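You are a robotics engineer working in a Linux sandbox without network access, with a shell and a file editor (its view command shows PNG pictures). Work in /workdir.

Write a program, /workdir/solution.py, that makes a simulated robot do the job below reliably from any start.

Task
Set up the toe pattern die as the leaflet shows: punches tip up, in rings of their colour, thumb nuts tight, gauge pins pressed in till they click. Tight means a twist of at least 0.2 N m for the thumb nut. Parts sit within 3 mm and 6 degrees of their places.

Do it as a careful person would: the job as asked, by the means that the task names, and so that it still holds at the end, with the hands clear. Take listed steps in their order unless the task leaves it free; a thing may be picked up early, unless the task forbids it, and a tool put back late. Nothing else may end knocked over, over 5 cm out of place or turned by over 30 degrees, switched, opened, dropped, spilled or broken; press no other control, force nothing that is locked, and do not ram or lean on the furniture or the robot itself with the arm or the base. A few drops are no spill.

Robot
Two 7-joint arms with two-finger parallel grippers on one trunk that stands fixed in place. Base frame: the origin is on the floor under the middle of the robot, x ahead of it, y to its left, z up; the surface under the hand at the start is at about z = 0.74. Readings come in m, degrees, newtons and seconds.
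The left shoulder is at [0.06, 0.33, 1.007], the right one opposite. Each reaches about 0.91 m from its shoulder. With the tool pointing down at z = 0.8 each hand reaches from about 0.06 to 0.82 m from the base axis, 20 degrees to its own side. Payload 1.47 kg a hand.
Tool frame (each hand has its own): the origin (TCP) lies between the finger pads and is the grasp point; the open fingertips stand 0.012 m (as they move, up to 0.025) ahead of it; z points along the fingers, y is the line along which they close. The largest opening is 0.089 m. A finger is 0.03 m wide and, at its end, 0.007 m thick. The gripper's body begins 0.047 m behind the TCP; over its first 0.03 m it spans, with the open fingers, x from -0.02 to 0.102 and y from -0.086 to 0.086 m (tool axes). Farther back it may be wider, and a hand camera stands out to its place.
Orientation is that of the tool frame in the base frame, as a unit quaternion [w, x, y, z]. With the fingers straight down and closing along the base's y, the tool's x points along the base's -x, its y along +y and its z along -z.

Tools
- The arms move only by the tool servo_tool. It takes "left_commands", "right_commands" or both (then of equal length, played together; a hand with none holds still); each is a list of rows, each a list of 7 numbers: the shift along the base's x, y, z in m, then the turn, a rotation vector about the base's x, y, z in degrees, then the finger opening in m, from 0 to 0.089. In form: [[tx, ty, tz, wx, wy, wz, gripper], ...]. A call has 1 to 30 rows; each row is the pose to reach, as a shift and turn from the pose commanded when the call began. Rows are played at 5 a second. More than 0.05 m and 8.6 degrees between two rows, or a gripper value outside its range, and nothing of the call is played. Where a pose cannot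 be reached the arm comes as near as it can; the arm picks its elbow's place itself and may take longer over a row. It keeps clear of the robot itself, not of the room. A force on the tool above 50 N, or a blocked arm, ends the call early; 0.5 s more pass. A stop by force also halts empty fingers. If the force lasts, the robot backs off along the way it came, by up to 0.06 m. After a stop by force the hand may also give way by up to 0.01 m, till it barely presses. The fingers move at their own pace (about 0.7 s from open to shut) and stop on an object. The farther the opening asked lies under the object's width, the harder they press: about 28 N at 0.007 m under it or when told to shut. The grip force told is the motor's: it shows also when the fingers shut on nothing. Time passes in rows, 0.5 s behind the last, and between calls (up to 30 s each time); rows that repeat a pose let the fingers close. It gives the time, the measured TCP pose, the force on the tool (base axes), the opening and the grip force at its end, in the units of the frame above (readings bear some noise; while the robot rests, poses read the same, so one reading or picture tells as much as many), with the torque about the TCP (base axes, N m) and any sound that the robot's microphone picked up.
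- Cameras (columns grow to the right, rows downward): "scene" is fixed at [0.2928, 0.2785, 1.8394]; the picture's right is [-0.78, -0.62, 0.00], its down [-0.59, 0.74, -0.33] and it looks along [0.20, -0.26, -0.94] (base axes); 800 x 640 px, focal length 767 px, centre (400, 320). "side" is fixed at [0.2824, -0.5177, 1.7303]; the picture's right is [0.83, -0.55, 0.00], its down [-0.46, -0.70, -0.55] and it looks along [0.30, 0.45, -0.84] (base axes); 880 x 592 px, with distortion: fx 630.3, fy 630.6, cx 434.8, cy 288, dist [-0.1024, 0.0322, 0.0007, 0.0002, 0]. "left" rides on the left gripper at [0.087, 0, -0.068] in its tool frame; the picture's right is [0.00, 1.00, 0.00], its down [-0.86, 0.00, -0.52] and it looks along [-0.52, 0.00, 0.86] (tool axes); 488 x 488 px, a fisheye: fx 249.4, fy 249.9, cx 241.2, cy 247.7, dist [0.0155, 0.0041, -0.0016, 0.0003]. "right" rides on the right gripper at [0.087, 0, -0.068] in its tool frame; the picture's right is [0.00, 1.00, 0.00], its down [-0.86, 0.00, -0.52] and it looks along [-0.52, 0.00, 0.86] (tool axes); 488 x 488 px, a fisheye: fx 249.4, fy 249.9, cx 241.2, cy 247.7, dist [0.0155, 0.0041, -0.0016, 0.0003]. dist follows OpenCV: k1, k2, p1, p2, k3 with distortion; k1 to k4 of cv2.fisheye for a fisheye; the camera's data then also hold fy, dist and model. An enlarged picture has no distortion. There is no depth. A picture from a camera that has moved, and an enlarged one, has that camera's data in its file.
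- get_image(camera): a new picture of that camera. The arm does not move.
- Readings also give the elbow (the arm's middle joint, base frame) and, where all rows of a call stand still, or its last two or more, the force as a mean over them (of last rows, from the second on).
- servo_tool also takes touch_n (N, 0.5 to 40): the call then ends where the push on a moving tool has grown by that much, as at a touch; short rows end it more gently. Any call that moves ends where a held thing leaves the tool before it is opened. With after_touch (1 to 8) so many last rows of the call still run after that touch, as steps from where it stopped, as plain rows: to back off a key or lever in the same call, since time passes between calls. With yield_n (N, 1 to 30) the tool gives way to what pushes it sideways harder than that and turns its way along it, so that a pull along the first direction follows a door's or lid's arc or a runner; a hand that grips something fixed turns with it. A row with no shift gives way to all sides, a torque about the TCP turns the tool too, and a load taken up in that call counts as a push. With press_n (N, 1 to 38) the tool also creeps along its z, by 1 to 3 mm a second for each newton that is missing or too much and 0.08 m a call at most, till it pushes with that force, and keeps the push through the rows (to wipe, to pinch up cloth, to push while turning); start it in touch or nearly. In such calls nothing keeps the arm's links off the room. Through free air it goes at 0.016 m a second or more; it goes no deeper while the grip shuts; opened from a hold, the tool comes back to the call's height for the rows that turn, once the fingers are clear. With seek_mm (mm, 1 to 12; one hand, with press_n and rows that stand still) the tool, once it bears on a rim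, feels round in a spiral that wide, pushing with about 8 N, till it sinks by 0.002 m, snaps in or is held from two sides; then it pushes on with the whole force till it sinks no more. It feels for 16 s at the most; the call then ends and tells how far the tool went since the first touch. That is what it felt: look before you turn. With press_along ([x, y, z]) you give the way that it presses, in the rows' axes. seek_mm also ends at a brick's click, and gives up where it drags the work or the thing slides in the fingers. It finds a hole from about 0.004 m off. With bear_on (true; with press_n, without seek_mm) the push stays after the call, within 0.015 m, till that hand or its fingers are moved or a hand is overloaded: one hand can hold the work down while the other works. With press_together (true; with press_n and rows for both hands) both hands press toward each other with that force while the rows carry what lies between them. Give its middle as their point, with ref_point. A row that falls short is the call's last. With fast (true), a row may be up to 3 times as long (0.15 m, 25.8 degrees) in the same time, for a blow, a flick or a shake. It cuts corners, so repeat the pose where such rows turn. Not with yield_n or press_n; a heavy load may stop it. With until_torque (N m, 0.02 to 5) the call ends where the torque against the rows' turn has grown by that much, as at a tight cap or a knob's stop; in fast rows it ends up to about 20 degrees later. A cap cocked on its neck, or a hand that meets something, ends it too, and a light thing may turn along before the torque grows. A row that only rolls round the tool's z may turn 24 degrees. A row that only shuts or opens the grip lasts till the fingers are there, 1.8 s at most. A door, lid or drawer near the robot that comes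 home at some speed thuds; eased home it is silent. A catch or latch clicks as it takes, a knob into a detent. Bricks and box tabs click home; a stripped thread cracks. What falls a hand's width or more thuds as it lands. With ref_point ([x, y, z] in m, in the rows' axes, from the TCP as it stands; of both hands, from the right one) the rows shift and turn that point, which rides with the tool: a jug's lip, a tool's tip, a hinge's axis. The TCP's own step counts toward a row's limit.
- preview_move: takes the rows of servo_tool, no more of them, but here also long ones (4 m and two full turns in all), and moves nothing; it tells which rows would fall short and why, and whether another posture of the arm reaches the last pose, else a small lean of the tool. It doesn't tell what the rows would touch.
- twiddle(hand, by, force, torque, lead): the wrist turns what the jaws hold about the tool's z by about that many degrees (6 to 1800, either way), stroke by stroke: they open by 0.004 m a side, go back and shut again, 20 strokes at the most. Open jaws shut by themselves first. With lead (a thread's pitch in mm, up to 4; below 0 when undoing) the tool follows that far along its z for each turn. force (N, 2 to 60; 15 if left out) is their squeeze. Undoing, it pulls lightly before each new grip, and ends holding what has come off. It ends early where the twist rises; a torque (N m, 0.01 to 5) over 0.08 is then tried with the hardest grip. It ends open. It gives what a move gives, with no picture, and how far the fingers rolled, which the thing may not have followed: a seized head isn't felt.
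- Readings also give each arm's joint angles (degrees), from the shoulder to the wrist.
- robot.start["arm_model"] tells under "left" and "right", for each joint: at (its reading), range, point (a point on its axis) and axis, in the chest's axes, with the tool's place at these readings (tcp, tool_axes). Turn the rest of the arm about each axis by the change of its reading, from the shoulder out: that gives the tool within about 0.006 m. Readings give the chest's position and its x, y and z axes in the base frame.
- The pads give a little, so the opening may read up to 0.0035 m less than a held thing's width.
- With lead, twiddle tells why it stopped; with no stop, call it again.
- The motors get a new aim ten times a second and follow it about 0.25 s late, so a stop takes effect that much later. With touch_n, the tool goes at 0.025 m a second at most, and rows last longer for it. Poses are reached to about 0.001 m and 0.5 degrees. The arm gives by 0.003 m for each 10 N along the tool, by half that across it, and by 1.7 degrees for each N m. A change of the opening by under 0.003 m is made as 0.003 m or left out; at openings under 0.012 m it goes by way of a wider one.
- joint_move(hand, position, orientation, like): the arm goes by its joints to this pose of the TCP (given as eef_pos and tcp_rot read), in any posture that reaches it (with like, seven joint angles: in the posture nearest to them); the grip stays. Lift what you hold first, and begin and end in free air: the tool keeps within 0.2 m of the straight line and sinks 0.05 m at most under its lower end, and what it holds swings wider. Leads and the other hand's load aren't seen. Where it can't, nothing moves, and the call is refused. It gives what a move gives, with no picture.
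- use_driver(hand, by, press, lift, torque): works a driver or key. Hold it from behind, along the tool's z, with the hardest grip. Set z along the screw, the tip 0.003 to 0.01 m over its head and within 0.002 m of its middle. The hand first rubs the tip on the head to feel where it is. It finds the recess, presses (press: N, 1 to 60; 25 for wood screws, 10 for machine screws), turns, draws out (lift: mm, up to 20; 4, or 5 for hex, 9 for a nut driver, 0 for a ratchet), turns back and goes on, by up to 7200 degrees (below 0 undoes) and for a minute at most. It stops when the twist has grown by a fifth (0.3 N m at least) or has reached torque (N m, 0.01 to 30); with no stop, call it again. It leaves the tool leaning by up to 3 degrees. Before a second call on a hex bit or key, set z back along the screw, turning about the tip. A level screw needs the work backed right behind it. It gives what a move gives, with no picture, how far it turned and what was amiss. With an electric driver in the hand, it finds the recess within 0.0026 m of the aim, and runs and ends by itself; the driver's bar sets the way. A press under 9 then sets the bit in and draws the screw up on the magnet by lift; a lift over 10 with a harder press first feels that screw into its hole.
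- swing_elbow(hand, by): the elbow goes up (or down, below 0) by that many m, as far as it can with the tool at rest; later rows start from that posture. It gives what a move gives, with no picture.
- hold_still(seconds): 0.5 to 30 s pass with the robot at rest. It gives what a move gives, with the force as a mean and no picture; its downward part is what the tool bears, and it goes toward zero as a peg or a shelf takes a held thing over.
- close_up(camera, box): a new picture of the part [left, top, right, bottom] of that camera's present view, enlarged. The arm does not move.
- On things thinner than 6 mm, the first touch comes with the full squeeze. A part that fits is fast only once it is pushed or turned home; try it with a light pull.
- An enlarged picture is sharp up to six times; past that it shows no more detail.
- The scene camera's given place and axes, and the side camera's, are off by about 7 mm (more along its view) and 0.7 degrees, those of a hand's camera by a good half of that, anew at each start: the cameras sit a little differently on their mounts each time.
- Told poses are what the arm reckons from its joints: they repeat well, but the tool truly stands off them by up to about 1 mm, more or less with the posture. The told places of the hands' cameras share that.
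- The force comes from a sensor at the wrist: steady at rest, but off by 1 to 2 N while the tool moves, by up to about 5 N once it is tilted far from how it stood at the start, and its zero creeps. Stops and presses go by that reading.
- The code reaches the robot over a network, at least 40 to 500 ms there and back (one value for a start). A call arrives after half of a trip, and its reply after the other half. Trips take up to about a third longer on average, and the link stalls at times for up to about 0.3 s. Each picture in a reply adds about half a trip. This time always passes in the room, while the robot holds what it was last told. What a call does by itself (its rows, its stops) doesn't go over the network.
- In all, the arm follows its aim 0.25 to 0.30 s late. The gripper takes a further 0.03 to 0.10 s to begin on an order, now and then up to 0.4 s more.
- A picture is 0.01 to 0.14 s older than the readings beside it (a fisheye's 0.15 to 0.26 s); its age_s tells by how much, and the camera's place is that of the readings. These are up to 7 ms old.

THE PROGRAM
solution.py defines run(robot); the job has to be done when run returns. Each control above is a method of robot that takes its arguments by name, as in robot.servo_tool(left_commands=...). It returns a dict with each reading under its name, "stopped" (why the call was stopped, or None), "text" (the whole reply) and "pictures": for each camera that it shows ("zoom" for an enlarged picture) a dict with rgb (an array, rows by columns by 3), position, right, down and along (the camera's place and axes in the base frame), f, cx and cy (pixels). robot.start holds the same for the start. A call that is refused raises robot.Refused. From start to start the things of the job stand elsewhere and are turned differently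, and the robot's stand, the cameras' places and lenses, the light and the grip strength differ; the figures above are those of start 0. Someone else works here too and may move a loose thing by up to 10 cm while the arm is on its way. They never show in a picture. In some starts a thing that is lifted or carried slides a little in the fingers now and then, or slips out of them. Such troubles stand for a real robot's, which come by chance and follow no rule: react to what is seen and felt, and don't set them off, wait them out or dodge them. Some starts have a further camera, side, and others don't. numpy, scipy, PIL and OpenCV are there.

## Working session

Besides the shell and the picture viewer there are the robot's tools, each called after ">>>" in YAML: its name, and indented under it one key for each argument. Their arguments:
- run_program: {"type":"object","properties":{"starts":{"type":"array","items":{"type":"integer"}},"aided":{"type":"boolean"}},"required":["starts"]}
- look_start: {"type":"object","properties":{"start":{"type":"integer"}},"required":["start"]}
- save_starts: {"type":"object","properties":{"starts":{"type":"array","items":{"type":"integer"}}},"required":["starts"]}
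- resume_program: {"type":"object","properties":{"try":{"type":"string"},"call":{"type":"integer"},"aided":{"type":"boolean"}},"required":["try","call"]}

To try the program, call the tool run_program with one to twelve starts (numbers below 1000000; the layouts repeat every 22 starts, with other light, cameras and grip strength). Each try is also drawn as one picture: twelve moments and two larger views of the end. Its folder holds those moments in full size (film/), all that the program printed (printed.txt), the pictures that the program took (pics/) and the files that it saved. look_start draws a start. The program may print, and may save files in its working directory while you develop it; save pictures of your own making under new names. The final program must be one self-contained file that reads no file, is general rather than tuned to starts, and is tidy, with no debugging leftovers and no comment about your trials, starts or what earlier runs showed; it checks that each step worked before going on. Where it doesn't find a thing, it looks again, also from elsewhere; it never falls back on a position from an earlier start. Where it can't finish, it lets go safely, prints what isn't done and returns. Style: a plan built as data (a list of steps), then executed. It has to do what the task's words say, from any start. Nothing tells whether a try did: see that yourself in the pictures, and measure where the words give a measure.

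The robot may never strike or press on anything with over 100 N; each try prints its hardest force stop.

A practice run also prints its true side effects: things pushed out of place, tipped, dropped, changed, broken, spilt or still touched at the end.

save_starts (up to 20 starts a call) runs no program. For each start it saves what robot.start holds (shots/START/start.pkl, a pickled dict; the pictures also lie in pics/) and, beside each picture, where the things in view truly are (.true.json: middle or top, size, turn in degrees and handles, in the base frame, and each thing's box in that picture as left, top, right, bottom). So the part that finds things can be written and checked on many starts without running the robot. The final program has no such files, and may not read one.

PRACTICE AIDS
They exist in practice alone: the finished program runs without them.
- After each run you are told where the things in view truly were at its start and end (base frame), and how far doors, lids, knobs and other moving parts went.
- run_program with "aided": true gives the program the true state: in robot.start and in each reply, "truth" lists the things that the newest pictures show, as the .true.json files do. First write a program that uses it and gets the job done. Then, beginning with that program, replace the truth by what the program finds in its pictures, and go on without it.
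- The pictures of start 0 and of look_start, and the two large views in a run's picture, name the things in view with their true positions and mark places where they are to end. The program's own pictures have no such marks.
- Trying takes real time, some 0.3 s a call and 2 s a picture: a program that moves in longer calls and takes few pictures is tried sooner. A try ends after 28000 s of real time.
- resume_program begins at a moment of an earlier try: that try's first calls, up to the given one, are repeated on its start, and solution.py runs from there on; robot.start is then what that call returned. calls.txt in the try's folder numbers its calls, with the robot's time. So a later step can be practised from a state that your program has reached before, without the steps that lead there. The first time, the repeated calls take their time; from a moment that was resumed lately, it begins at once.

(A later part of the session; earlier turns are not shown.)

View /workdir/tmp/m0.png

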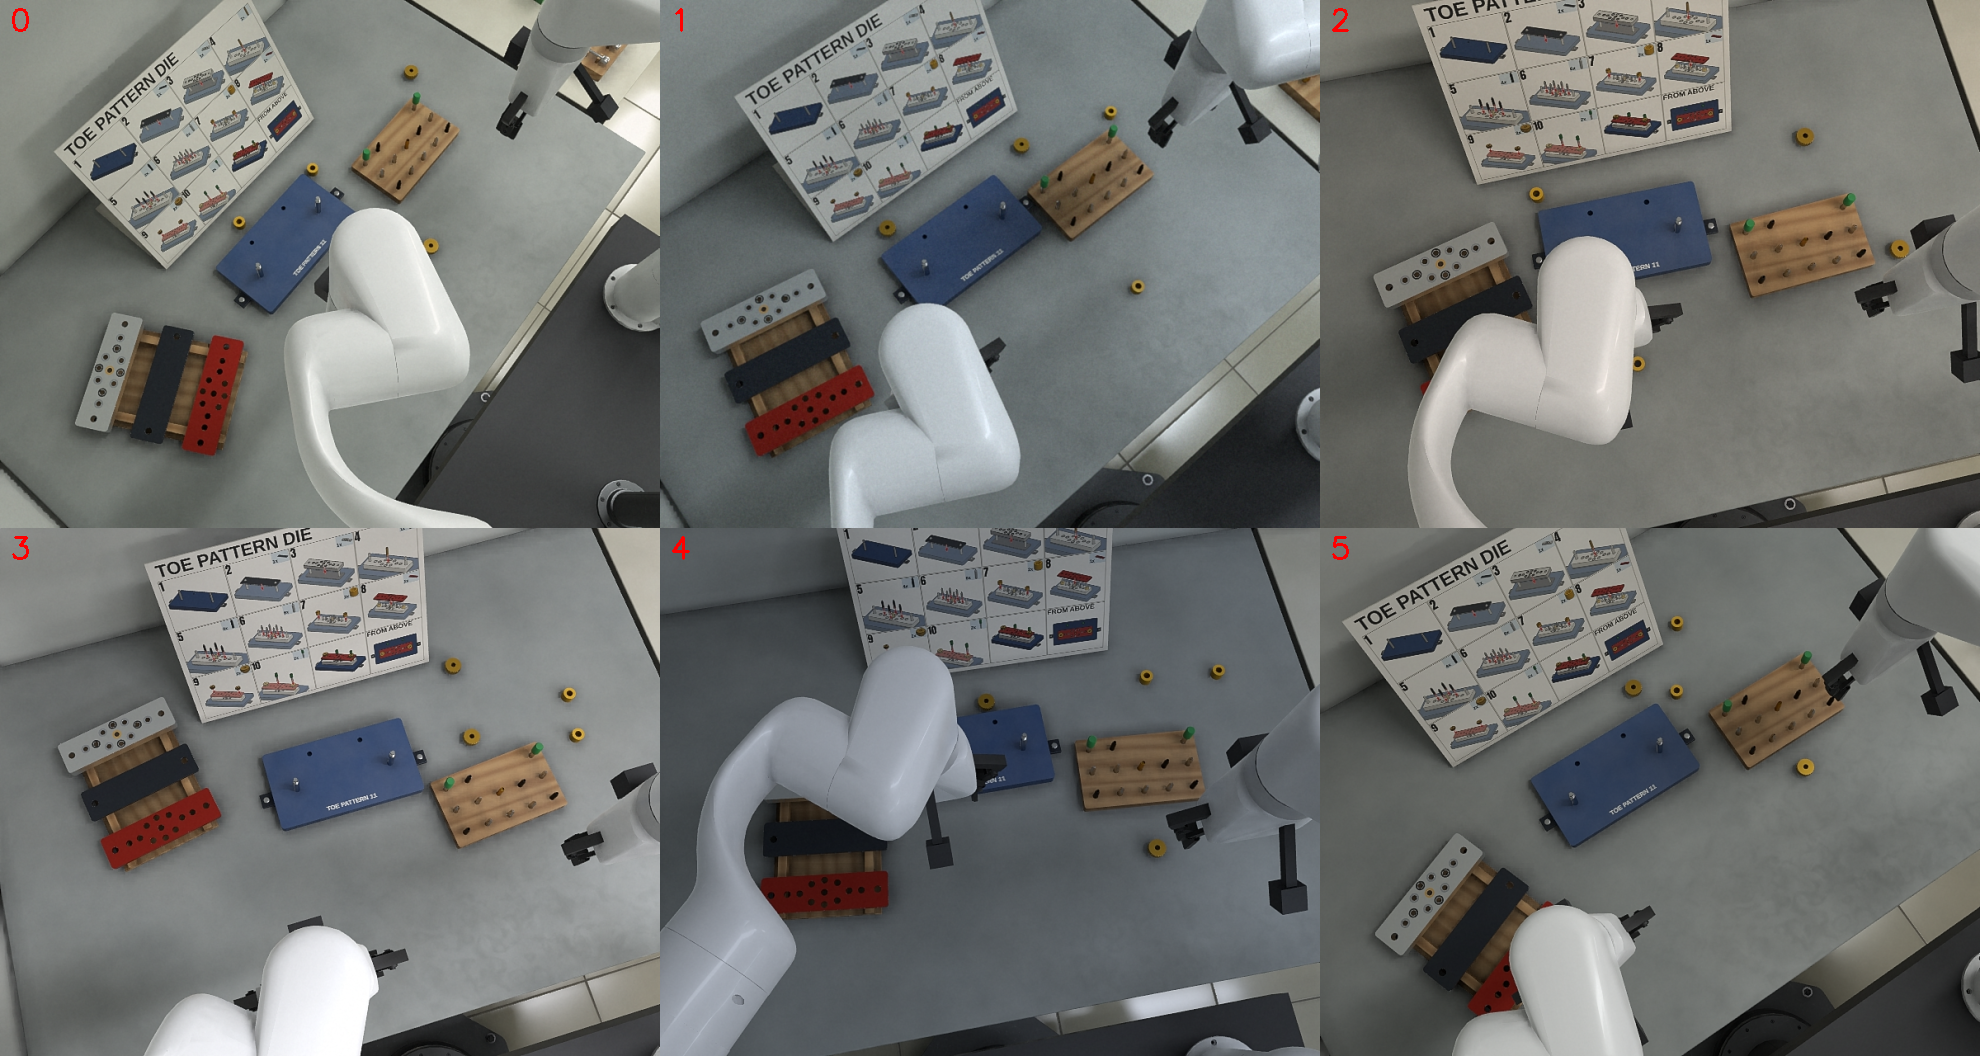

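View /workdir/tmp/m1.png

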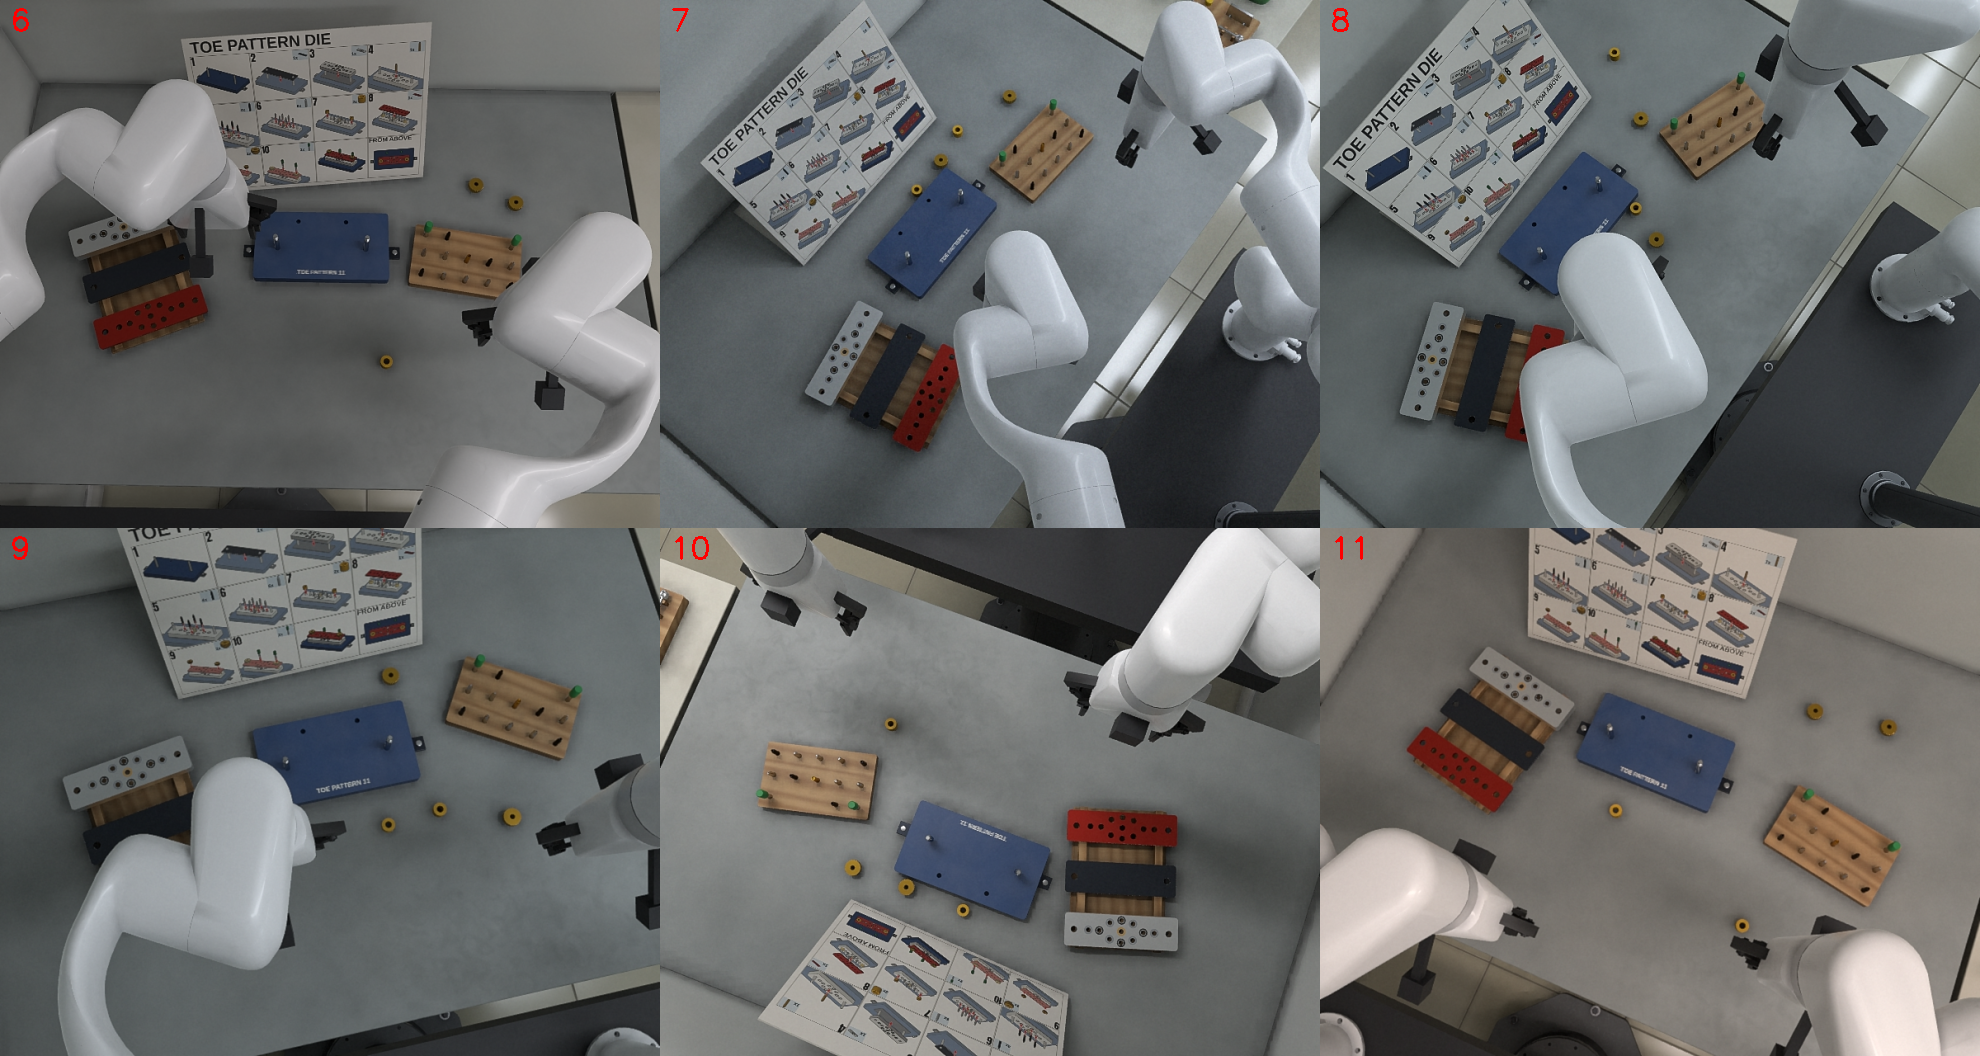

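View /workdir/tmp/m2.png

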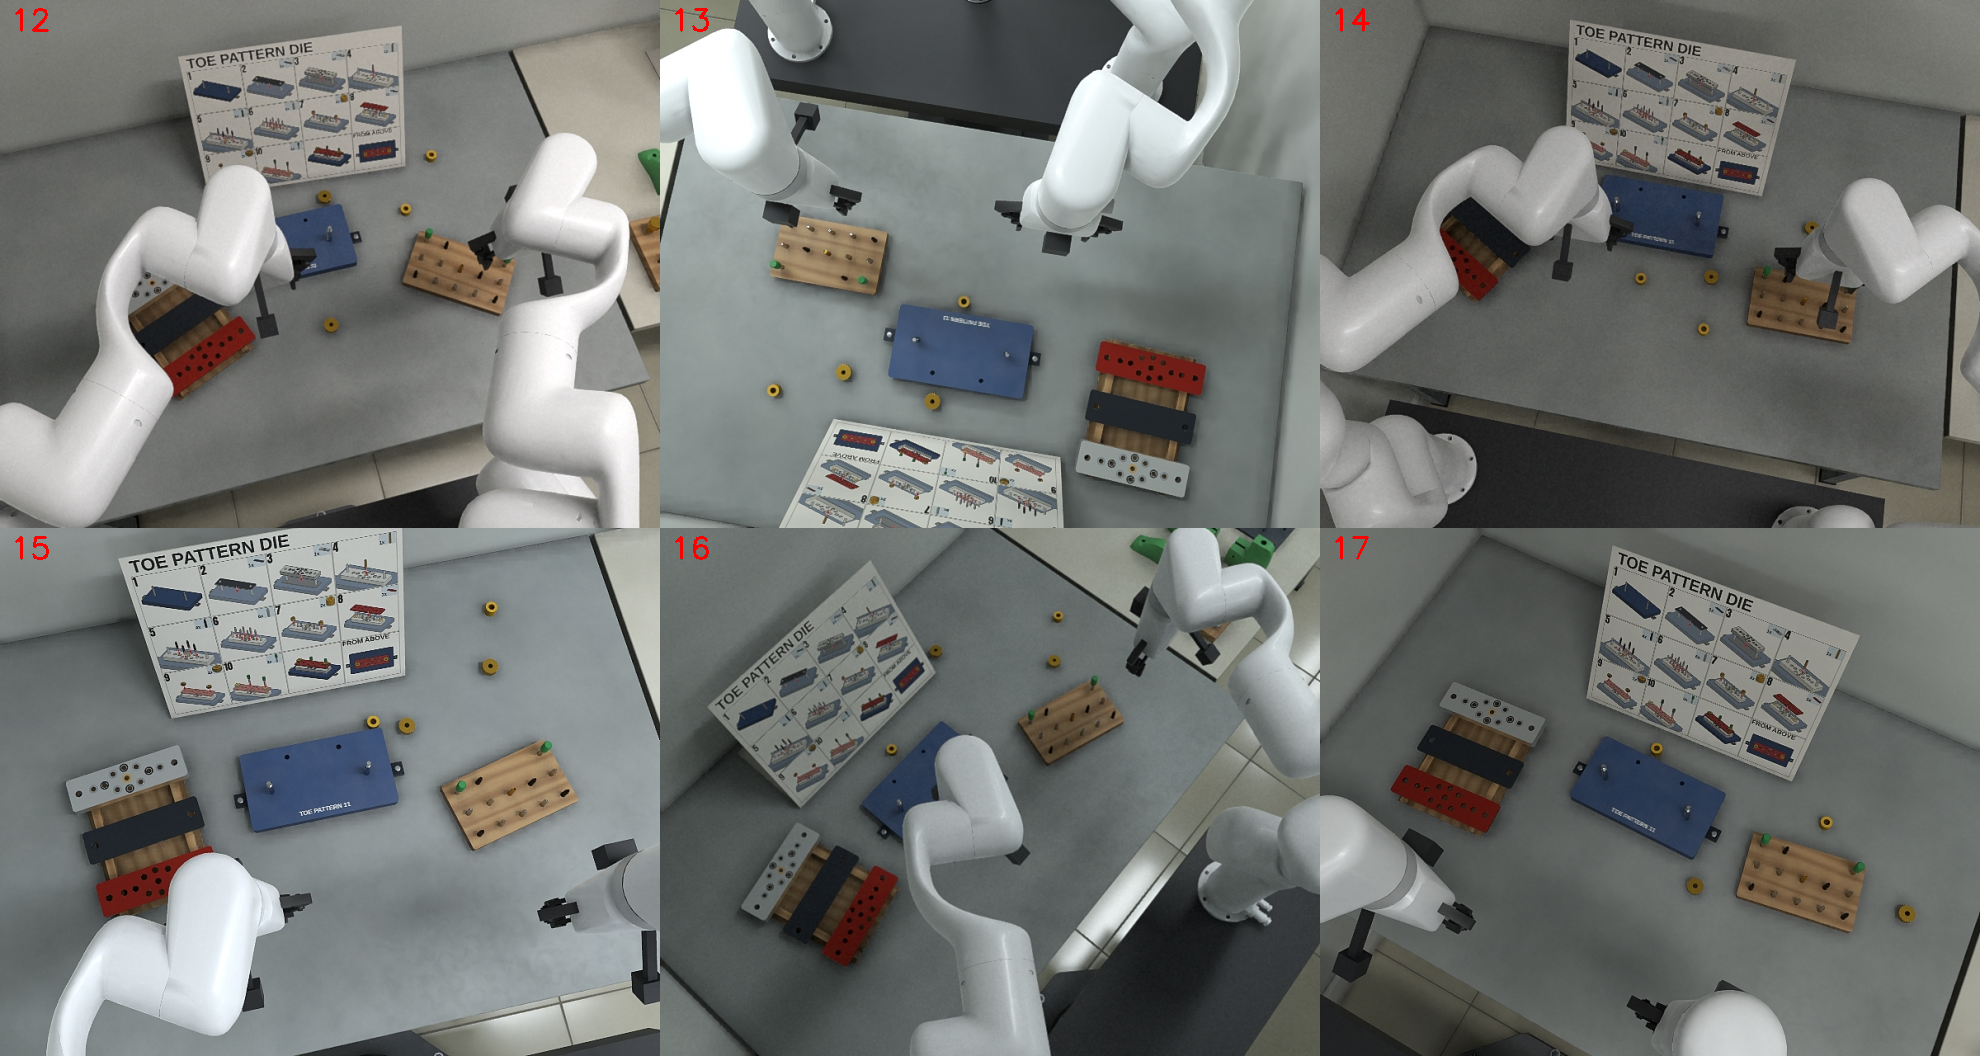

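View /workdir/tmp/m3.png

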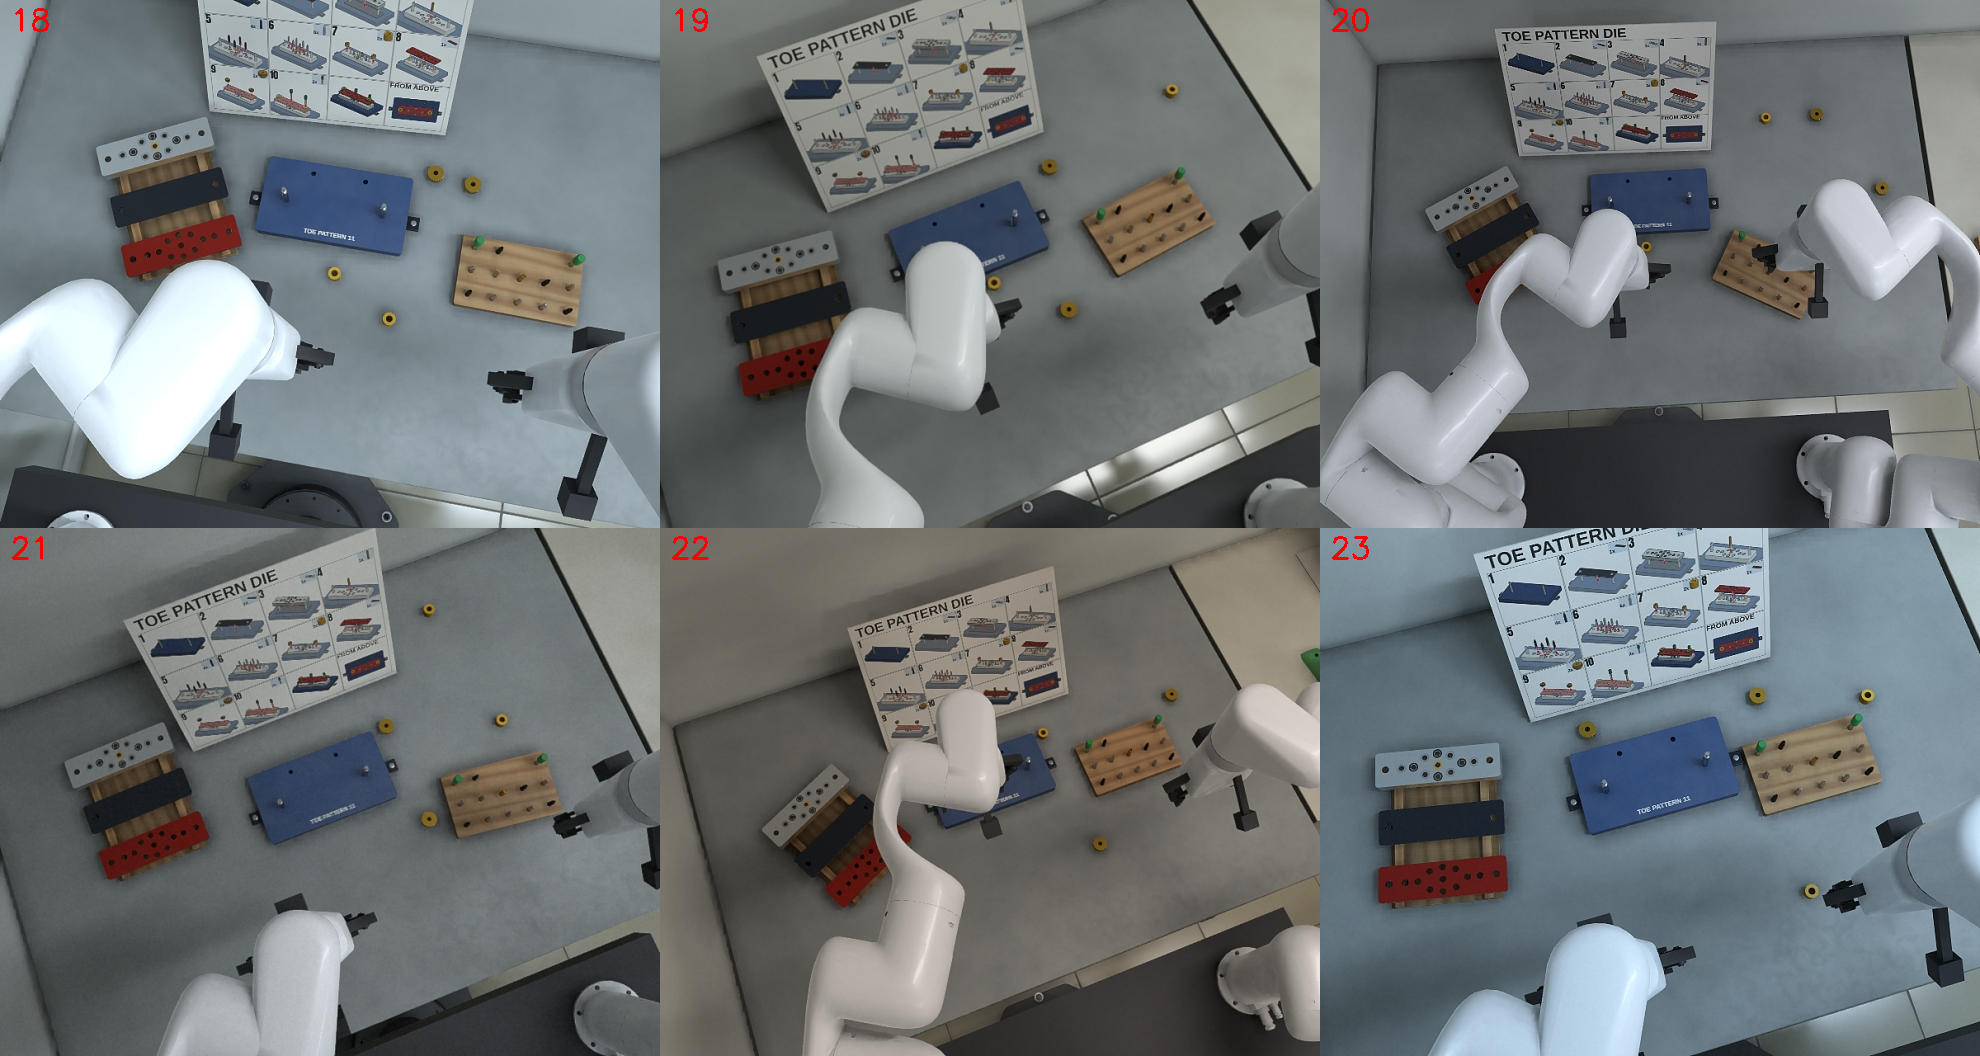

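```bash
cd /workdir; cat > solution.py <<'EOF'
import numpy as np
def run(robot):
    for box in ([60,0,390,330],[70,130,200,260],[140,90,270,220],[200,40,330,170],[250,10,380,140],[130,200,260,330],[200,150,330,280],[260,90,390,220],
                [80,370,310,560],[410,90,570,260],[250,200,460,400]):
        r = robot.close_up(camera="scene", box=box)
        p = r["pictures"]["zoom"]
        print({k:(v if k!='rgb' else v.shape) for k,v in p.items()})
    print(r["text"])
    print(r.keys())
EOF
python3 -c "
import json,pickle,numpy as np
for s in range(32):
    d=pickle.load(open(f'shots/{s}/start.pkl','rb'))
    T={}
    for c in d['pictures']:
        for t in json.load(open(f'shots/{s}/pics/000_{c}.true.json'))['things']:
            T[(t['name'],tuple(t['centre']))]=t
    print(s,d['left_eef_pos'],d['right_eef_pos'],d['pictures']['scene']['position'],round(d['pictures']['scene']['f']), d['chest position'])
    print('   ',[(k[0][:7],k[1],t['yaw']) for k,t in T.items() if 'small' not in k[0] and 'medium' not in k[0] and 'backing' not in k[0]])
"
```

```text
0 [0.3737, 0.1188, 1.1084] [0.3988, -0.3163, 1.0476] [0.2928 0.2785 1.8394] 767 [-0.0001, 0.0001, 1.007]
    [('punch h', (0.699, 0.365, 0.769), -63.0), ('strippe', (0.539, 0.283, 0.763), -63.0), ('large p', (0.57, -0.307, 0.765), -90.0), ('urethan', (0.72, 0.017, 0.748), 61.0), ('urethan', (0.685, -0.157, 0.748), 120.0)]
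1 [0.44, 0.1439, 1.0343] [0.5429, -0.3587, 1.0174] [0.3203 0.18   1.8059] 800 [-0.0001, -0.0001, 1.0069]
    [('punch h', (0.776, 0.267, 0.769), -100.0), ('strippe', (0.599, 0.299, 0.763), -100.0), ('large p', (0.622, -0.31, 0.765), -90.0), ('urethan', (0.427, -0.242, 0.748), -50.0), ('urethan', (0.709, -0.44, 0.748), -103.0)]
2 [0.4395, 0.1441, 1.0134] [0.4136, -0.2081, 1.0198] [0.3119 0.125  1.8021] 850 [-0.0001, 0.0, 1.0069]
    [('punch h', (0.633, 0.37, 0.769), -76.0), ('strippe', (0.458, 0.326, 0.763), -76.0), ('large p', (0.556, -0.178, 0.765), -87.0), ('urethan', (0.722, 0.212, 0.748), 119.0), ('urethan', (0.428, 0.11, 0.748), -137.0)]
3 [0.3569, 0.1609, 1.1149] [0.4133, -0.2078, 1.0793] [0.3589 0.1548 1.8687] 818 [0.0001, -0.0, 1.0069]
    [('punch h', (0.842, 0.391, 0.769), -79.0), ('strippe', (0.665, 0.356, 0.763), -79.0), ('large p', (0.565, -0.202, 0.765), -84.0), ('urethan', (0.702, -0.385, 0.748), -83.0), ('urethan', (0.627, -0.371, 0.748), -36.0)]
4 [0.463, 0.0118, 1.0599] [0.3531, -0.2991, 1.1137] [ 0.2096 -0.008   1.8128] 837 [-0.0001, -0.0, 1.0071]
    [('punch h', (0.612, 0.185, 0.769), -97.0), ('strippe', (0.434, 0.206, 0.763), -97.0), ('large p', (0.548, -0.326, 0.765), -94.0), ('urethan', (0.714, -0.38, 0.748), 37.0), ('urethan', (0.702, -0.507, 0.748), 34.0)]
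5 [0.4353, 0.157, 1.0126] [0.5462, -0.3214, 1.032] [0.3993 0.0969 1.7976] 785 [0.0, -0.0, 1.0072]
    [('punch h', (0.661, 0.337, 0.769), -69.0), ('strippe', (0.494, 0.271, 0.763), -69.0), ('large p', (0.622, -0.3, 0.765), -90.0), ('urethan', (0.743, -0.176, 0.748), 121.0), ('urethan', (0.851, -0.249, 0.748), -76.0)]
6 [0.527, 0.029, 1.0481] [0.3733, -0.3675, 1.0737] [ 0.1598 -0.1307  1.8545] 768 [-0.0, -0.0001, 1.0069]
    [('punch h', (0.647, 0.258, 0.769), -68.0), ('strippe', (0.48, 0.191, 0.763), -68.0), ('large p', (0.597, -0.378, 0.765), -99.0), ('urethan', (0.407, -0.228, 0.748), 48.0), ('urethan', (0.69, -0.624, 0.748), 167.0)]
7 [0.3906, 0.0282, 1.0882] [0.4091, -0.3434, 1.0881] [0.2573 0.2594 2.094 ] 879 [-0.0002, 0.0, 1.0069]
    [('punch h', (0.647, 0.184, 0.769), -79.0), ('strippe', (0.47, 0.15, 0.763), -79.0), ('large p', (0.607, -0.387, 0.765), -94.0), ('urethan', (0.758, -0.161, 0.748), 161.0), ('urethan', (0.777, -0.32, 0.748), 54.0)]
8 [0.3854, 0.0701, 1.0971] [0.3765, -0.2691, 1.1126] [0.2987 0.1318 1.8214] 731 [-0.0, -0.0001, 1.007]
    [('punch h', (0.65, 0.28, 0.769), -65.0), ('strippe', (0.486, 0.204, 0.763), -65.0), ('large p', (0.516, -0.384, 0.765), -106.0), ('urethan', (0.543, -0.155, 0.748), 118.0), ('urethan', (0.776, -0.391, 0.748), 137.0)]
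9 [0.4491, 0.1118, 1.0506] [0.3929, -0.2444, 1.0751] [0.334  0.0777 1.8007] 823 [0.0, 0.0001, 1.0071]
    [('punch h', (0.657, 0.318, 0.769), -81.0), ('strippe', (0.48, 0.29, 0.763), -81.0), ('large p', (0.643, -0.314, 0.765), -121.0), ('urethan', (0.494, -0.067, 0.748), 129.0), ('urethan', (0.502, -0.153, 0.748), -150.0)]
10 [0.4337, 0.1614, 1.0713] [0.4263, -0.2792, 1.0206] [0.6695 0.0657 1.8065] 705 [-0.0001, 0.0001, 1.007]
    [('punch h', (0.699, 0.325, 0.769), -72.0), ('strippe', (0.528, 0.271, 0.763), -72.0), ('large p', (0.641, -0.273, 0.765), -76.0), ('urethan', (0.764, 0.056, 0.748), 47.0), ('urethan', (0.496, -0.189, 0.748), 55.0)]
11 [0.3746, 0.1165, 1.0769] [0.445, -0.2461, 1.071] [ 0.3902 -0.087   1.8335] 772 [0.0002, -0.0001, 1.007]
    [('punch h', (0.736, 0.303, 0.769), -102.0), ('strippe', (0.56, 0.34, 0.763), -102.0), ('large p', (0.687, -0.299, 0.765), -100.0), ('urethan', (0.599, 0.062, 0.748), 146.0), ('urethan', (0.502, -0.207, 0.748), 93.0)]
12 [0.4624, 0.0145, 1.1071] [0.442, -0.3796, 1.0556] [0.0533 0.0065 2.0926] 879 [0.0002, 0.0, 1.007]
    [('punch h', (0.653, 0.215, 0.769), -67.0), ('strippe', (0.488, 0.143, 0.763), -67.0), ('large p', (0.539, -0.375, 0.765), -124.0), ('urethan', (0.7, -0.312, 0.748), 25.0), ('urethan', (0.81, -0.401, 0.748), -14.0)]
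13 [0.4174, 0.1996, 1.0198] [0.4385, -0.1477, 1.0319] [0.5968 0.136  1.8703] 730 [-0.0002, 0.0, 1.007]
    [('punch h', (0.778, 0.424, 0.769), -94.0), ('strippe', (0.598, 0.437, 0.763), -94.0), ('large p', (0.488, -0.185, 0.765), -91.0), ('urethan', (0.534, 0.079, 0.748), 7.0), ('urethan', (0.751, -0.236, 0.748), -13.0)]
14 [0.4439, 0.132, 1.0368] [0.4491, -0.2534, 1.0273] [ 0.0197 -0.0591  2.1201] 879 [-0.0001, 0.0001, 1.007]
    [('punch h', (0.604, 0.324, 0.769), -121.0), ('strippe', (0.449, 0.416, 0.763), -121.0), ('large p', (0.492, -0.271, 0.765), -90.0), ('urethan', (0.484, 0.047, 0.748), -148.0), ('urethan', (0.406, -0.092, 0.748), -158.0)]
15 [0.4448, 0.1273, 1.0112] [0.3693, -0.2791, 1.074] [0.3564 0.0365 1.8935] 847 [-0.0001, 0.0001, 1.007]
    [('punch h', (0.735, 0.303, 0.769), -82.0), ('strippe', (0.557, 0.279, 0.763), -82.0), ('large p', (0.582, -0.321, 0.765), -77.0), ('urethan', (0.927, -0.384, 0.748), 128.0), ('urethan', (0.756, -0.124, 0.748), -179.0)]
16 [0.4628, -0.0089, 1.0825] [0.4415, -0.4742, 1.0624] [0.2296 0.2465 2.1546] 879 [-0.0001, -0.0002, 1.0069]
    [('punch h', (0.757, 0.219, 0.769), -78.0), ('strippe', (0.581, 0.181, 0.763), -78.0), ('large p', (0.53, -0.419, 0.765), -109.0), ('urethan', (0.779, -0.117, 0.748), -31.0), ('urethan', (0.717, -0.611, 0.748), 141.0)]
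17 [0.3765, 0.1069, 1.0673] [0.3865, -0.2553, 1.1081] [ 0.3649 -0.2102  1.8482] 783 [-0.0002, 0.0001, 1.0069]
    [('punch h', (0.729, 0.318, 0.769), -86.0), ('strippe', (0.55, 0.306, 0.763), -86.0), ('large p', (0.708, -0.317, 0.765), -80.0), ('urethan', (0.815, 0.018, 0.748), -14.0), ('urethan', (0.826, -0.315, 0.748), 56.0)]
18 [0.385, 0.0724, 1.0963] [0.3913, -0.2456, 1.1116] [ 0.3346 -0.0287  1.7967] 776 [-0.0, 0.0001, 1.007]
    [('punch h', (0.719, 0.359, 0.769), -63.0), ('strippe', (0.558, 0.279, 0.763), -63.0), ('large p', (0.598, -0.281, 0.765), -91.0), ('urethan', (0.557, 0.02, 0.748), 12.0), ('urethan', (0.497, -0.081, 0.748), -163.0)]
19 [0.4615, 0.0362, 0.9885] [0.3557, -0.2962, 1.0929] [0.26   0.0692 1.8808] 829 [0.0001, 0.0, 1.0068]
    [('punch h', (0.757, 0.253, 0.769), -96.0), ('strippe', (0.578, 0.273, 0.763), -96.0), ('large p', (0.581, -0.362, 0.765), -84.0), ('urethan', (0.584, -0.069, 0.748), -158.0), ('urethan', (0.802, -0.527, 0.748), 179.0)]
20 [0.3886, 0.0517, 1.0532] [0.3943, -0.2437, 1.1018] [ 0.1271 -0.0026  2.2204] 879 [-0.0, -0.0001, 1.007]
    [('punch h', (0.647, 0.365, 0.769), -63.0), ('strippe', (0.487, 0.283, 0.763), -63.0), ('large p', (0.454, -0.246, 0.765), -118.0), ('urethan', (0.804, -0.275, 0.748), -67.0), ('urethan', (0.526, 0.003, 0.748), -150.0)]
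21 [0.3797, 0.0949, 1.0794] [0.3962, -0.3225, 1.0626] [0.4053 0.0497 1.8961] 758 [0.0001, 0.0001, 1.0071]
    [('punch h', (0.813, 0.32, 0.769), -88.0), ('strippe', (0.634, 0.314, 0.763), -88.0), ('large p', (0.491, -0.314, 0.765), -97.0), ('urethan', (0.882, -0.335, 0.748), 46.0), ('urethan', (0.622, -0.375, 0.748), -170.0)]
22 [0.4882, 0.0778, 1.1004] [0.3688, -0.2794, 1.0848] [0.1082 0.1994 2.1772] 879 [-0.0, -0.0001, 1.007]
    [('punch h', (0.699, 0.365, 0.769), -63.0), ('strippe', (0.539, 0.283, 0.763), -63.0), ('large p', (0.57, -0.307, 0.765), -90.0), ('urethan', (0.72, 0.017, 0.748), 61.0), ('urethan', (0.685, -0.157, 0.748), 120.0)]
23 [0.3851, 0.0722, 1.0592] [0.3961, -0.2393, 1.0675] [0.3821 0.0407 1.843 ] 851 [0.0001, 0.0001, 1.0071]
    [('punch h', (0.776, 0.267, 0.769), -100.0), ('strippe', (0.599, 0.299, 0.763), -100.0), ('large p', (0.622, -0.311, 0.765), -90.0), ('urethan', (0.427, -0.242, 0.748), -50.0), ('urethan', (0.709, -0.44, 0.748), -103.0)]
24 [0.4484, 0.1137, 1.0374] [0.584, -0.3045, 1.0198] [ 0.574  -0.0723  1.8148] 723 [-0.0, 0.0001, 1.0069]
    [('punch h', (0.633, 0.37, 0.769), -76.0), ('strippe', (0.458, 0.326, 0.763), -76.0), ('large p', (0.556, -0.178, 0.765), -87.0), ('urethan', (0.722, 0.212, 0.748), 119.0), ('urethan', (0.428, 0.11, 0.748), -137.0)]
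25 [0.3705, 0.1267, 1.094] [0.434, -0.2677, 1.0918] [ 0.3442 -0.0041  1.8698] 802 [0.0001, -0.0001, 1.007]
    [('punch h', (0.842, 0.391, 0.769), -79.0), ('strippe', (0.665, 0.356, 0.763), -79.0), ('large p', (0.565, -0.202, 0.765), -84.0), ('urethan', (0.702, -0.385, 0.748), -83.0), ('urethan', (0.627, -0.371, 0.748), -36.0)]
26 [0.4631, 0.0176, 1.0328] [0.4402, -0.3513, 1.0394] [0.3018 0.067  1.8291] 739 [-0.0, -0.0, 1.0069]
    [('punch h', (0.612, 0.185, 0.769), -97.0), ('strippe', (0.434, 0.206, 0.763), -97.0), ('large p', (0.548, -0.326, 0.765), -94.0), ('urethan', (0.714, -0.38, 0.748), 38.0), ('urethan', (0.702, -0.506, 0.748), 34.0)]
27 [0.3823, 0.0841, 1.0672] [0.4491, -0.2858, 1.0144] [0.2774 0.2456 2.1104] 879 [-0.0001, -0.0, 1.007]
    [('punch h', (0.661, 0.337, 0.769), -69.0), ('strippe', (0.494, 0.271, 0.763), -69.0), ('large p', (0.622, -0.3, 0.765), -90.0), ('urethan', (0.743, -0.176, 0.748), 121.0), ('urethan', (0.851, -0.249, 0.748), -76.0)]
28 [0.4622, -0.0145, 1.042] [0.3971, -0.3426, 1.0543] [ 0.2885 -0.0653  1.8959] 776 [0.0001, -0.0001, 1.0069]
    [('punch h', (0.647, 0.257, 0.769), -68.0), ('strippe', (0.48, 0.19, 0.763), -68.0), ('large p', (0.597, -0.378, 0.765), -99.0), ('urethan', (0.407, -0.228, 0.748), 48.0), ('urethan', (0.69, -0.625, 0.748), 167.0)]
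29 [0.4608, 0.0433, 1.0158] [0.4227, -0.3917, 1.0446] [ 0.3977 -0.0348  1.8183] 674 [-0.0, -0.0003, 1.0069]
    [('punch h', (0.647, 0.184, 0.769), -79.0), ('strippe', (0.47, 0.15, 0.763), -79.0), ('large p', (0.607, -0.387, 0.765), -94.0), ('urethan', (0.758, -0.161, 0.748), 161.0), ('urethan', (0.777, -0.32, 0.748), 54.0)]
30 [0.4612, 0.0357, 0.9889] [0.3965, -0.3783, 1.088] [0.2964 0.0417 1.8347] 757 [0.0, -0.0, 1.0068]
    [('punch h', (0.65, 0.28, 0.769), -65.0), ('strippe', (0.486, 0.205, 0.763), -65.0), ('large p', (0.516, -0.384, 0.765), -106.0), ('urethan', (0.543, -0.155, 0.748), 118.0), ('urethan', (0.776, -0.391, 0.748), 137.0)]
31 [0.3831, 0.0834, 1.0579] [0.3733, -0.2735, 1.0877] [ 0.6654 -0.0391  1.8217] 785 [-0.0, 0.0001, 1.007]
    [('punch h', (0.657, 0.318, 0.769), -81.0), ('strippe', (0.48, 0.29, 0.763), -81.0), ('large p', (0.643, -0.314, 0.765), -121.0), ('urethan', (0.494, -0.067, 0.748), 129.0), ('urethan', (0.502, -0.153, 0.748), -150.0)]
```

>>> run_program:
  starts: [0]

```text
start 0: the program ran to its end; ended at 4 s after 11 calls; force stops 0; side effects: none; picture: runs/003_start0/film.png
truly, at the start (base frame, m): backing plate middle [0.619, 0.324, 0.762], turned -63.0 degrees; punch holder middle [0.699, 0.365, 0.769], turned -63.0 degrees; stripper plate middle [0.539, 0.283, 0.763], turned -63.0 degrees; large punch middle [0.57, -0.307, 0.765], turned -90.0 degrees; medium punch middle [0.53, -0.227, 0.765], turned -90.0 degrees; medium punch middle [0.57, -0.347, 0.765], turned -90.0 degrees; medium punch middle [0.61, -0.267, 0.765], turned -90.0 degrees; medium punch middle [0.53, -0.387, 0.765], turned -90.0 degrees; small punch middle [0.53, -0.267, 0.765], turned -90.0 degrees; small punch middle [0.53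, -0.307, 0.765], turned -90.0 degrees; small punch middle [0.53, -0.347, 0.765], turned -90.0 degrees; small punch middle [0.57, -0.227, 0.765], turned -90.0 degrees; small punch middle [0.57, -0.267, 0.765], turned -90.0 degrees; small punch middle [0.57, -0.387, 0.765], turned -90.0 degrees; urethane spring middle [0.72, 0.017, 0.748], turned 61.0 degrees; urethane spring middle [0.685, -0.157, 0.748], turned 120.0 degrees
truly, at the end (base frame, m): backing plate middle [0.619, 0.324, 0.762], turned -63.0 degrees; punch holder middle [0.699, 0.365, 0.769], turned -63.0 degrees; stripper plate middle [0.539, 0.283, 0.763], turned -63.0 degrees; large punch middle [0.57, -0.307, 0.765], turned -90.0 degrees; medium punch middle [0.53, -0.227, 0.765], turned -90.0 degrees; medium punch middle [0.57, -0.347, 0.765], turned -90.0 degrees; medium punch middle [0.61, -0.267, 0.765], turned -90.0 degrees; medium punch middle [0.53, -0.387, 0.765], turned -90.0 degrees; small punch middle [0.53, -0.267, 0.765], turned -90.0 degrees; small punch middle [0.53, -0.307, 0.765], turned -90.0 degrees; small punch middle [0.53, -0.347, 0.765], turned -90.0 degrees; small punch middle [0.57, -0.227, 0.765], turned -90.0 degrees; small punch middle [0.57, -0.267, 0.765], turned -90.0 degrees; small punch middle [0.57, -0.387, 0.765], turned -90.0 degrees; urethane spring middle [0.72, 0.017, 0.748], turned 61.0 degrees; urethane spring middle [0.685, -0.157, 0.748], turned 120.0 degrees
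.4, 'age_s': 0.064, 'rgb': (640, 800, 3)}
{'position': array([0.2928, 0.2785, 1.8394]), 'right': array([-0.782 , -0.6233,  0.    ]), 'down': array([-0.5886,  0.7385, -0.3289]), 'along': array([ 0.205 , -0.2572, -0.9444]), 'f': 3776.4, 'cx': 1360.0, 'cy': 1132.3, 'age_s': 0.043, 'rgb': (640, 800, 3)}
{'position': array([0.2928, 0.2785, 1.8394]), 'right': array([-0.782 , -0.6233,  0.    ]), 'down': array([-0.5886,  0.7385, -0.3289]), 'along': array([ 0.205 , -0.2572, -0.9444]), 'f': 3776.4, 'cx': 1064.6, 'cy': 1378.5, 'age_s': 0.088, 'rgb': (640, 800, 3)}
{'position': array([0.2928, 0.2785, 1.8394]), 'right': array([-0.782 , -0.6233,  0.    ]), 'down': array([-0.5886,  0.7385, -0.3289]), 'along': array([ 0.205 , -0.2572, -0.9444]), 'f': 3776.4, 'cx': 818.5, 'cy': 1526.2, 'age_s': 0.066, 'rgb': (640, 800, 3)}
{'position': array([0.2928, 0.2785, 1.8394]), 'right': array([-0.782 , -0.6233,  0.    ]), 'down': array([-0.5886,  0.7385, -0.3289]), 'along': array([ 0.205 , -0.2572, -0.9444]), 'f': 3776.4, 'cx': 1409.2, 'cy': 590.8, 'age_s': 0.101, 'rgb': (640, 800, 3)}
{'position': array([0.2928, 0.2785, 1.8394]), 'right': array([-0.782 , -0.6233,  0.    ]), 'down': array([-0.5886,  0.7385, -0.3289]), 'along': array([ 0.205 , -0.2572, -0.9444]), 'f': 3776.4, 'cx': 1064.6, 'cy': 836.9, 'age_s': 0.08, 'rgb': (640, 800, 3)}
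{'position': array([0.2928, 0.2785, 1.8394]), 'right': array([-0.782 , -0.6233,  0.    ]), 'down': array([-0.5886,  0.7385, -0.3289]), 'along': array([ 0.205 , -0.2572, -0.9444]), 'f': 3776.4, 'cx': 769.2, 'cy': 1132.3, 'age_s': 0.058, 'rgb': (640, 800, 3)}
{'position': array([0.2928, 0.2785, 1.8394]), 'right': array([-0.782 , -0.6233,  0.    ]), 'down': array([-0.5886,  0.7385, -0.3289]), 'along': array([ 0.205 , -0.2572, -0.9444]), 'f': 2583.8, 'cx': 1090.5, 'cy': -168.4, 'age_s': 0.103, 'rgb': (640, 800, 3)}
{'position': array([0.2928, 0.2785, 1.8394]), 'right': array([-0.782 , -0.6233,  0.    ]), 'down': array([-0.5886,  0.7385, -0.3289]), 'along': array([ 0.205 , -0.2572, -0.9444]), 'f': 2887.8, 'cx': 61.2, 'cy': 865.9, 'age_s': 0.082, 'rgb': (640, 800, 3)}
{'position': array([0.2928, 0.2785, 1.8394]), 'right': array([-0.782 , -0.6233,  0.    ]), 'down': array([-0.5886,  0.7385, -0.3289]), 'along': array([ 0.205 , -0.2572, -0.9444]), 'f': 2454.6, 'cx': 544.0, 'cy': 384.0, 'age_s': 0.07, 'rgb': (640, 800, 3)}
3.20 times; it has an f, cx and cy of its own
dict_keys(['stopped', 'text', '3.20 times; it has an f, cx and cy of its own', 'pictures'])
```

```bash
cd /workdir; ls -R runs/003_start0; cat runs/003_start0/calls.txt
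```

```text
runs/003_start0:
calls.txt
film
film.png
pics
printed.txt
solution.py

runs/003_start0/film:
00_0s.png
01_0s.png
02_0s.png
03_0s.png
04_0s.png
05_0s.png
06_4s.png
07_4s.png
08_4s.png
09_4s.png
10_4s.png
11_4s.png

runs/003_start0/pics:
000_left.json
000_left.png
000_right.json
000_right.png
000_scene.json
000_scene.png
000_side.json
000_side.png
001_zoom.json
001_zoom.png
002_zoom.json
002_zoom.png
003_zoom.json
003_zoom.png
004_zoom.json
004_zoom.png
005_zoom.json
005_zoom.png
006_zoom.json
006_zoom.png
007_zoom.json
007_zoom.png
008_zoom.json
008_zoom.png
009_zoom.json
009_zoom.png
010_zoom.json
010_zoom.png
011_zoom.json
011_zoom.png
1 0.2 s close_up
2 0.6 s close_up
3 1.0 s close_up
4 1.4 s close_up
5 1.7 s close_up
6 2.1 s close_up
7 2.5 s close_up
8 2.9 s close_up
9 3.2 s close_up
10 3.6 s close_up
11 4.0 s close_up
```

```bash
cd /workdir; cat > lib_dev.py <<'EOF'
import cv2, numpy as np, json
def load(path):
    p=json.load(open(path.replace('.png','.json')))
    p={k:(np.array(v) if isinstance(v,list) else v) for k,v in p.items()}
    p['rgb']=cv2.imread(path)[:,:,::-1].copy()
    return p
def montage(paths,out,cols=3,scale=1.0):
    ims=[cv2.imread(p) if isinstance(p,str) else p for p in paths]
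    ims=[cv2.resize(i,None,fx=scale,fy=scale,interpolation=cv2.INTER_AREA if scale<1 else cv2.INTER_CUBIC) for i in ims]
    h=max(i.shape[0] for i in ims); w=max(i.shape[1] for i in ims)
    rows=(len(ims)+cols-1)//cols
    M=np.zeros((rows*h,cols*w,3),np.uint8)
    for k,i in enumerate(ims):
        M[k//cols*h:k//cols*h+i.shape[0],k%cols*w:k%cols*w+i.shape[1]]=i
        lab=paths[k].split('/')[-1] if isinstance(paths[k],str) else str(k)
        cv2.putText(M,lab,(k%cols*w+4,k//cols*h+14),0,0.45,(0,255,255),1)
    cv2.imwrite(out,M)
EOF
python3 -c "
from lib_dev import *
ims=[]
for k in range(2,9):
    im=cv2.imread(f'runs/003_start0/pics/{k:03d}_zoom.png')
    M=cv2.getRotationMatrix2D((400,320),-39,1.0)
    ims.append(cv2.warpAffine(im,M,(800,640)))
montage(ims[:4],'tmp/a.png',2)
montage(ims[4:]+['runs/003_start0/pics/009_zoom.png'],'tmp/b.png',2)
montage(['runs/003_start0/pics/010_zoom.png','runs/003_start0/pics/011_zoom.png'],'tmp/c.png',2)
"
```

```text
(no output)
```

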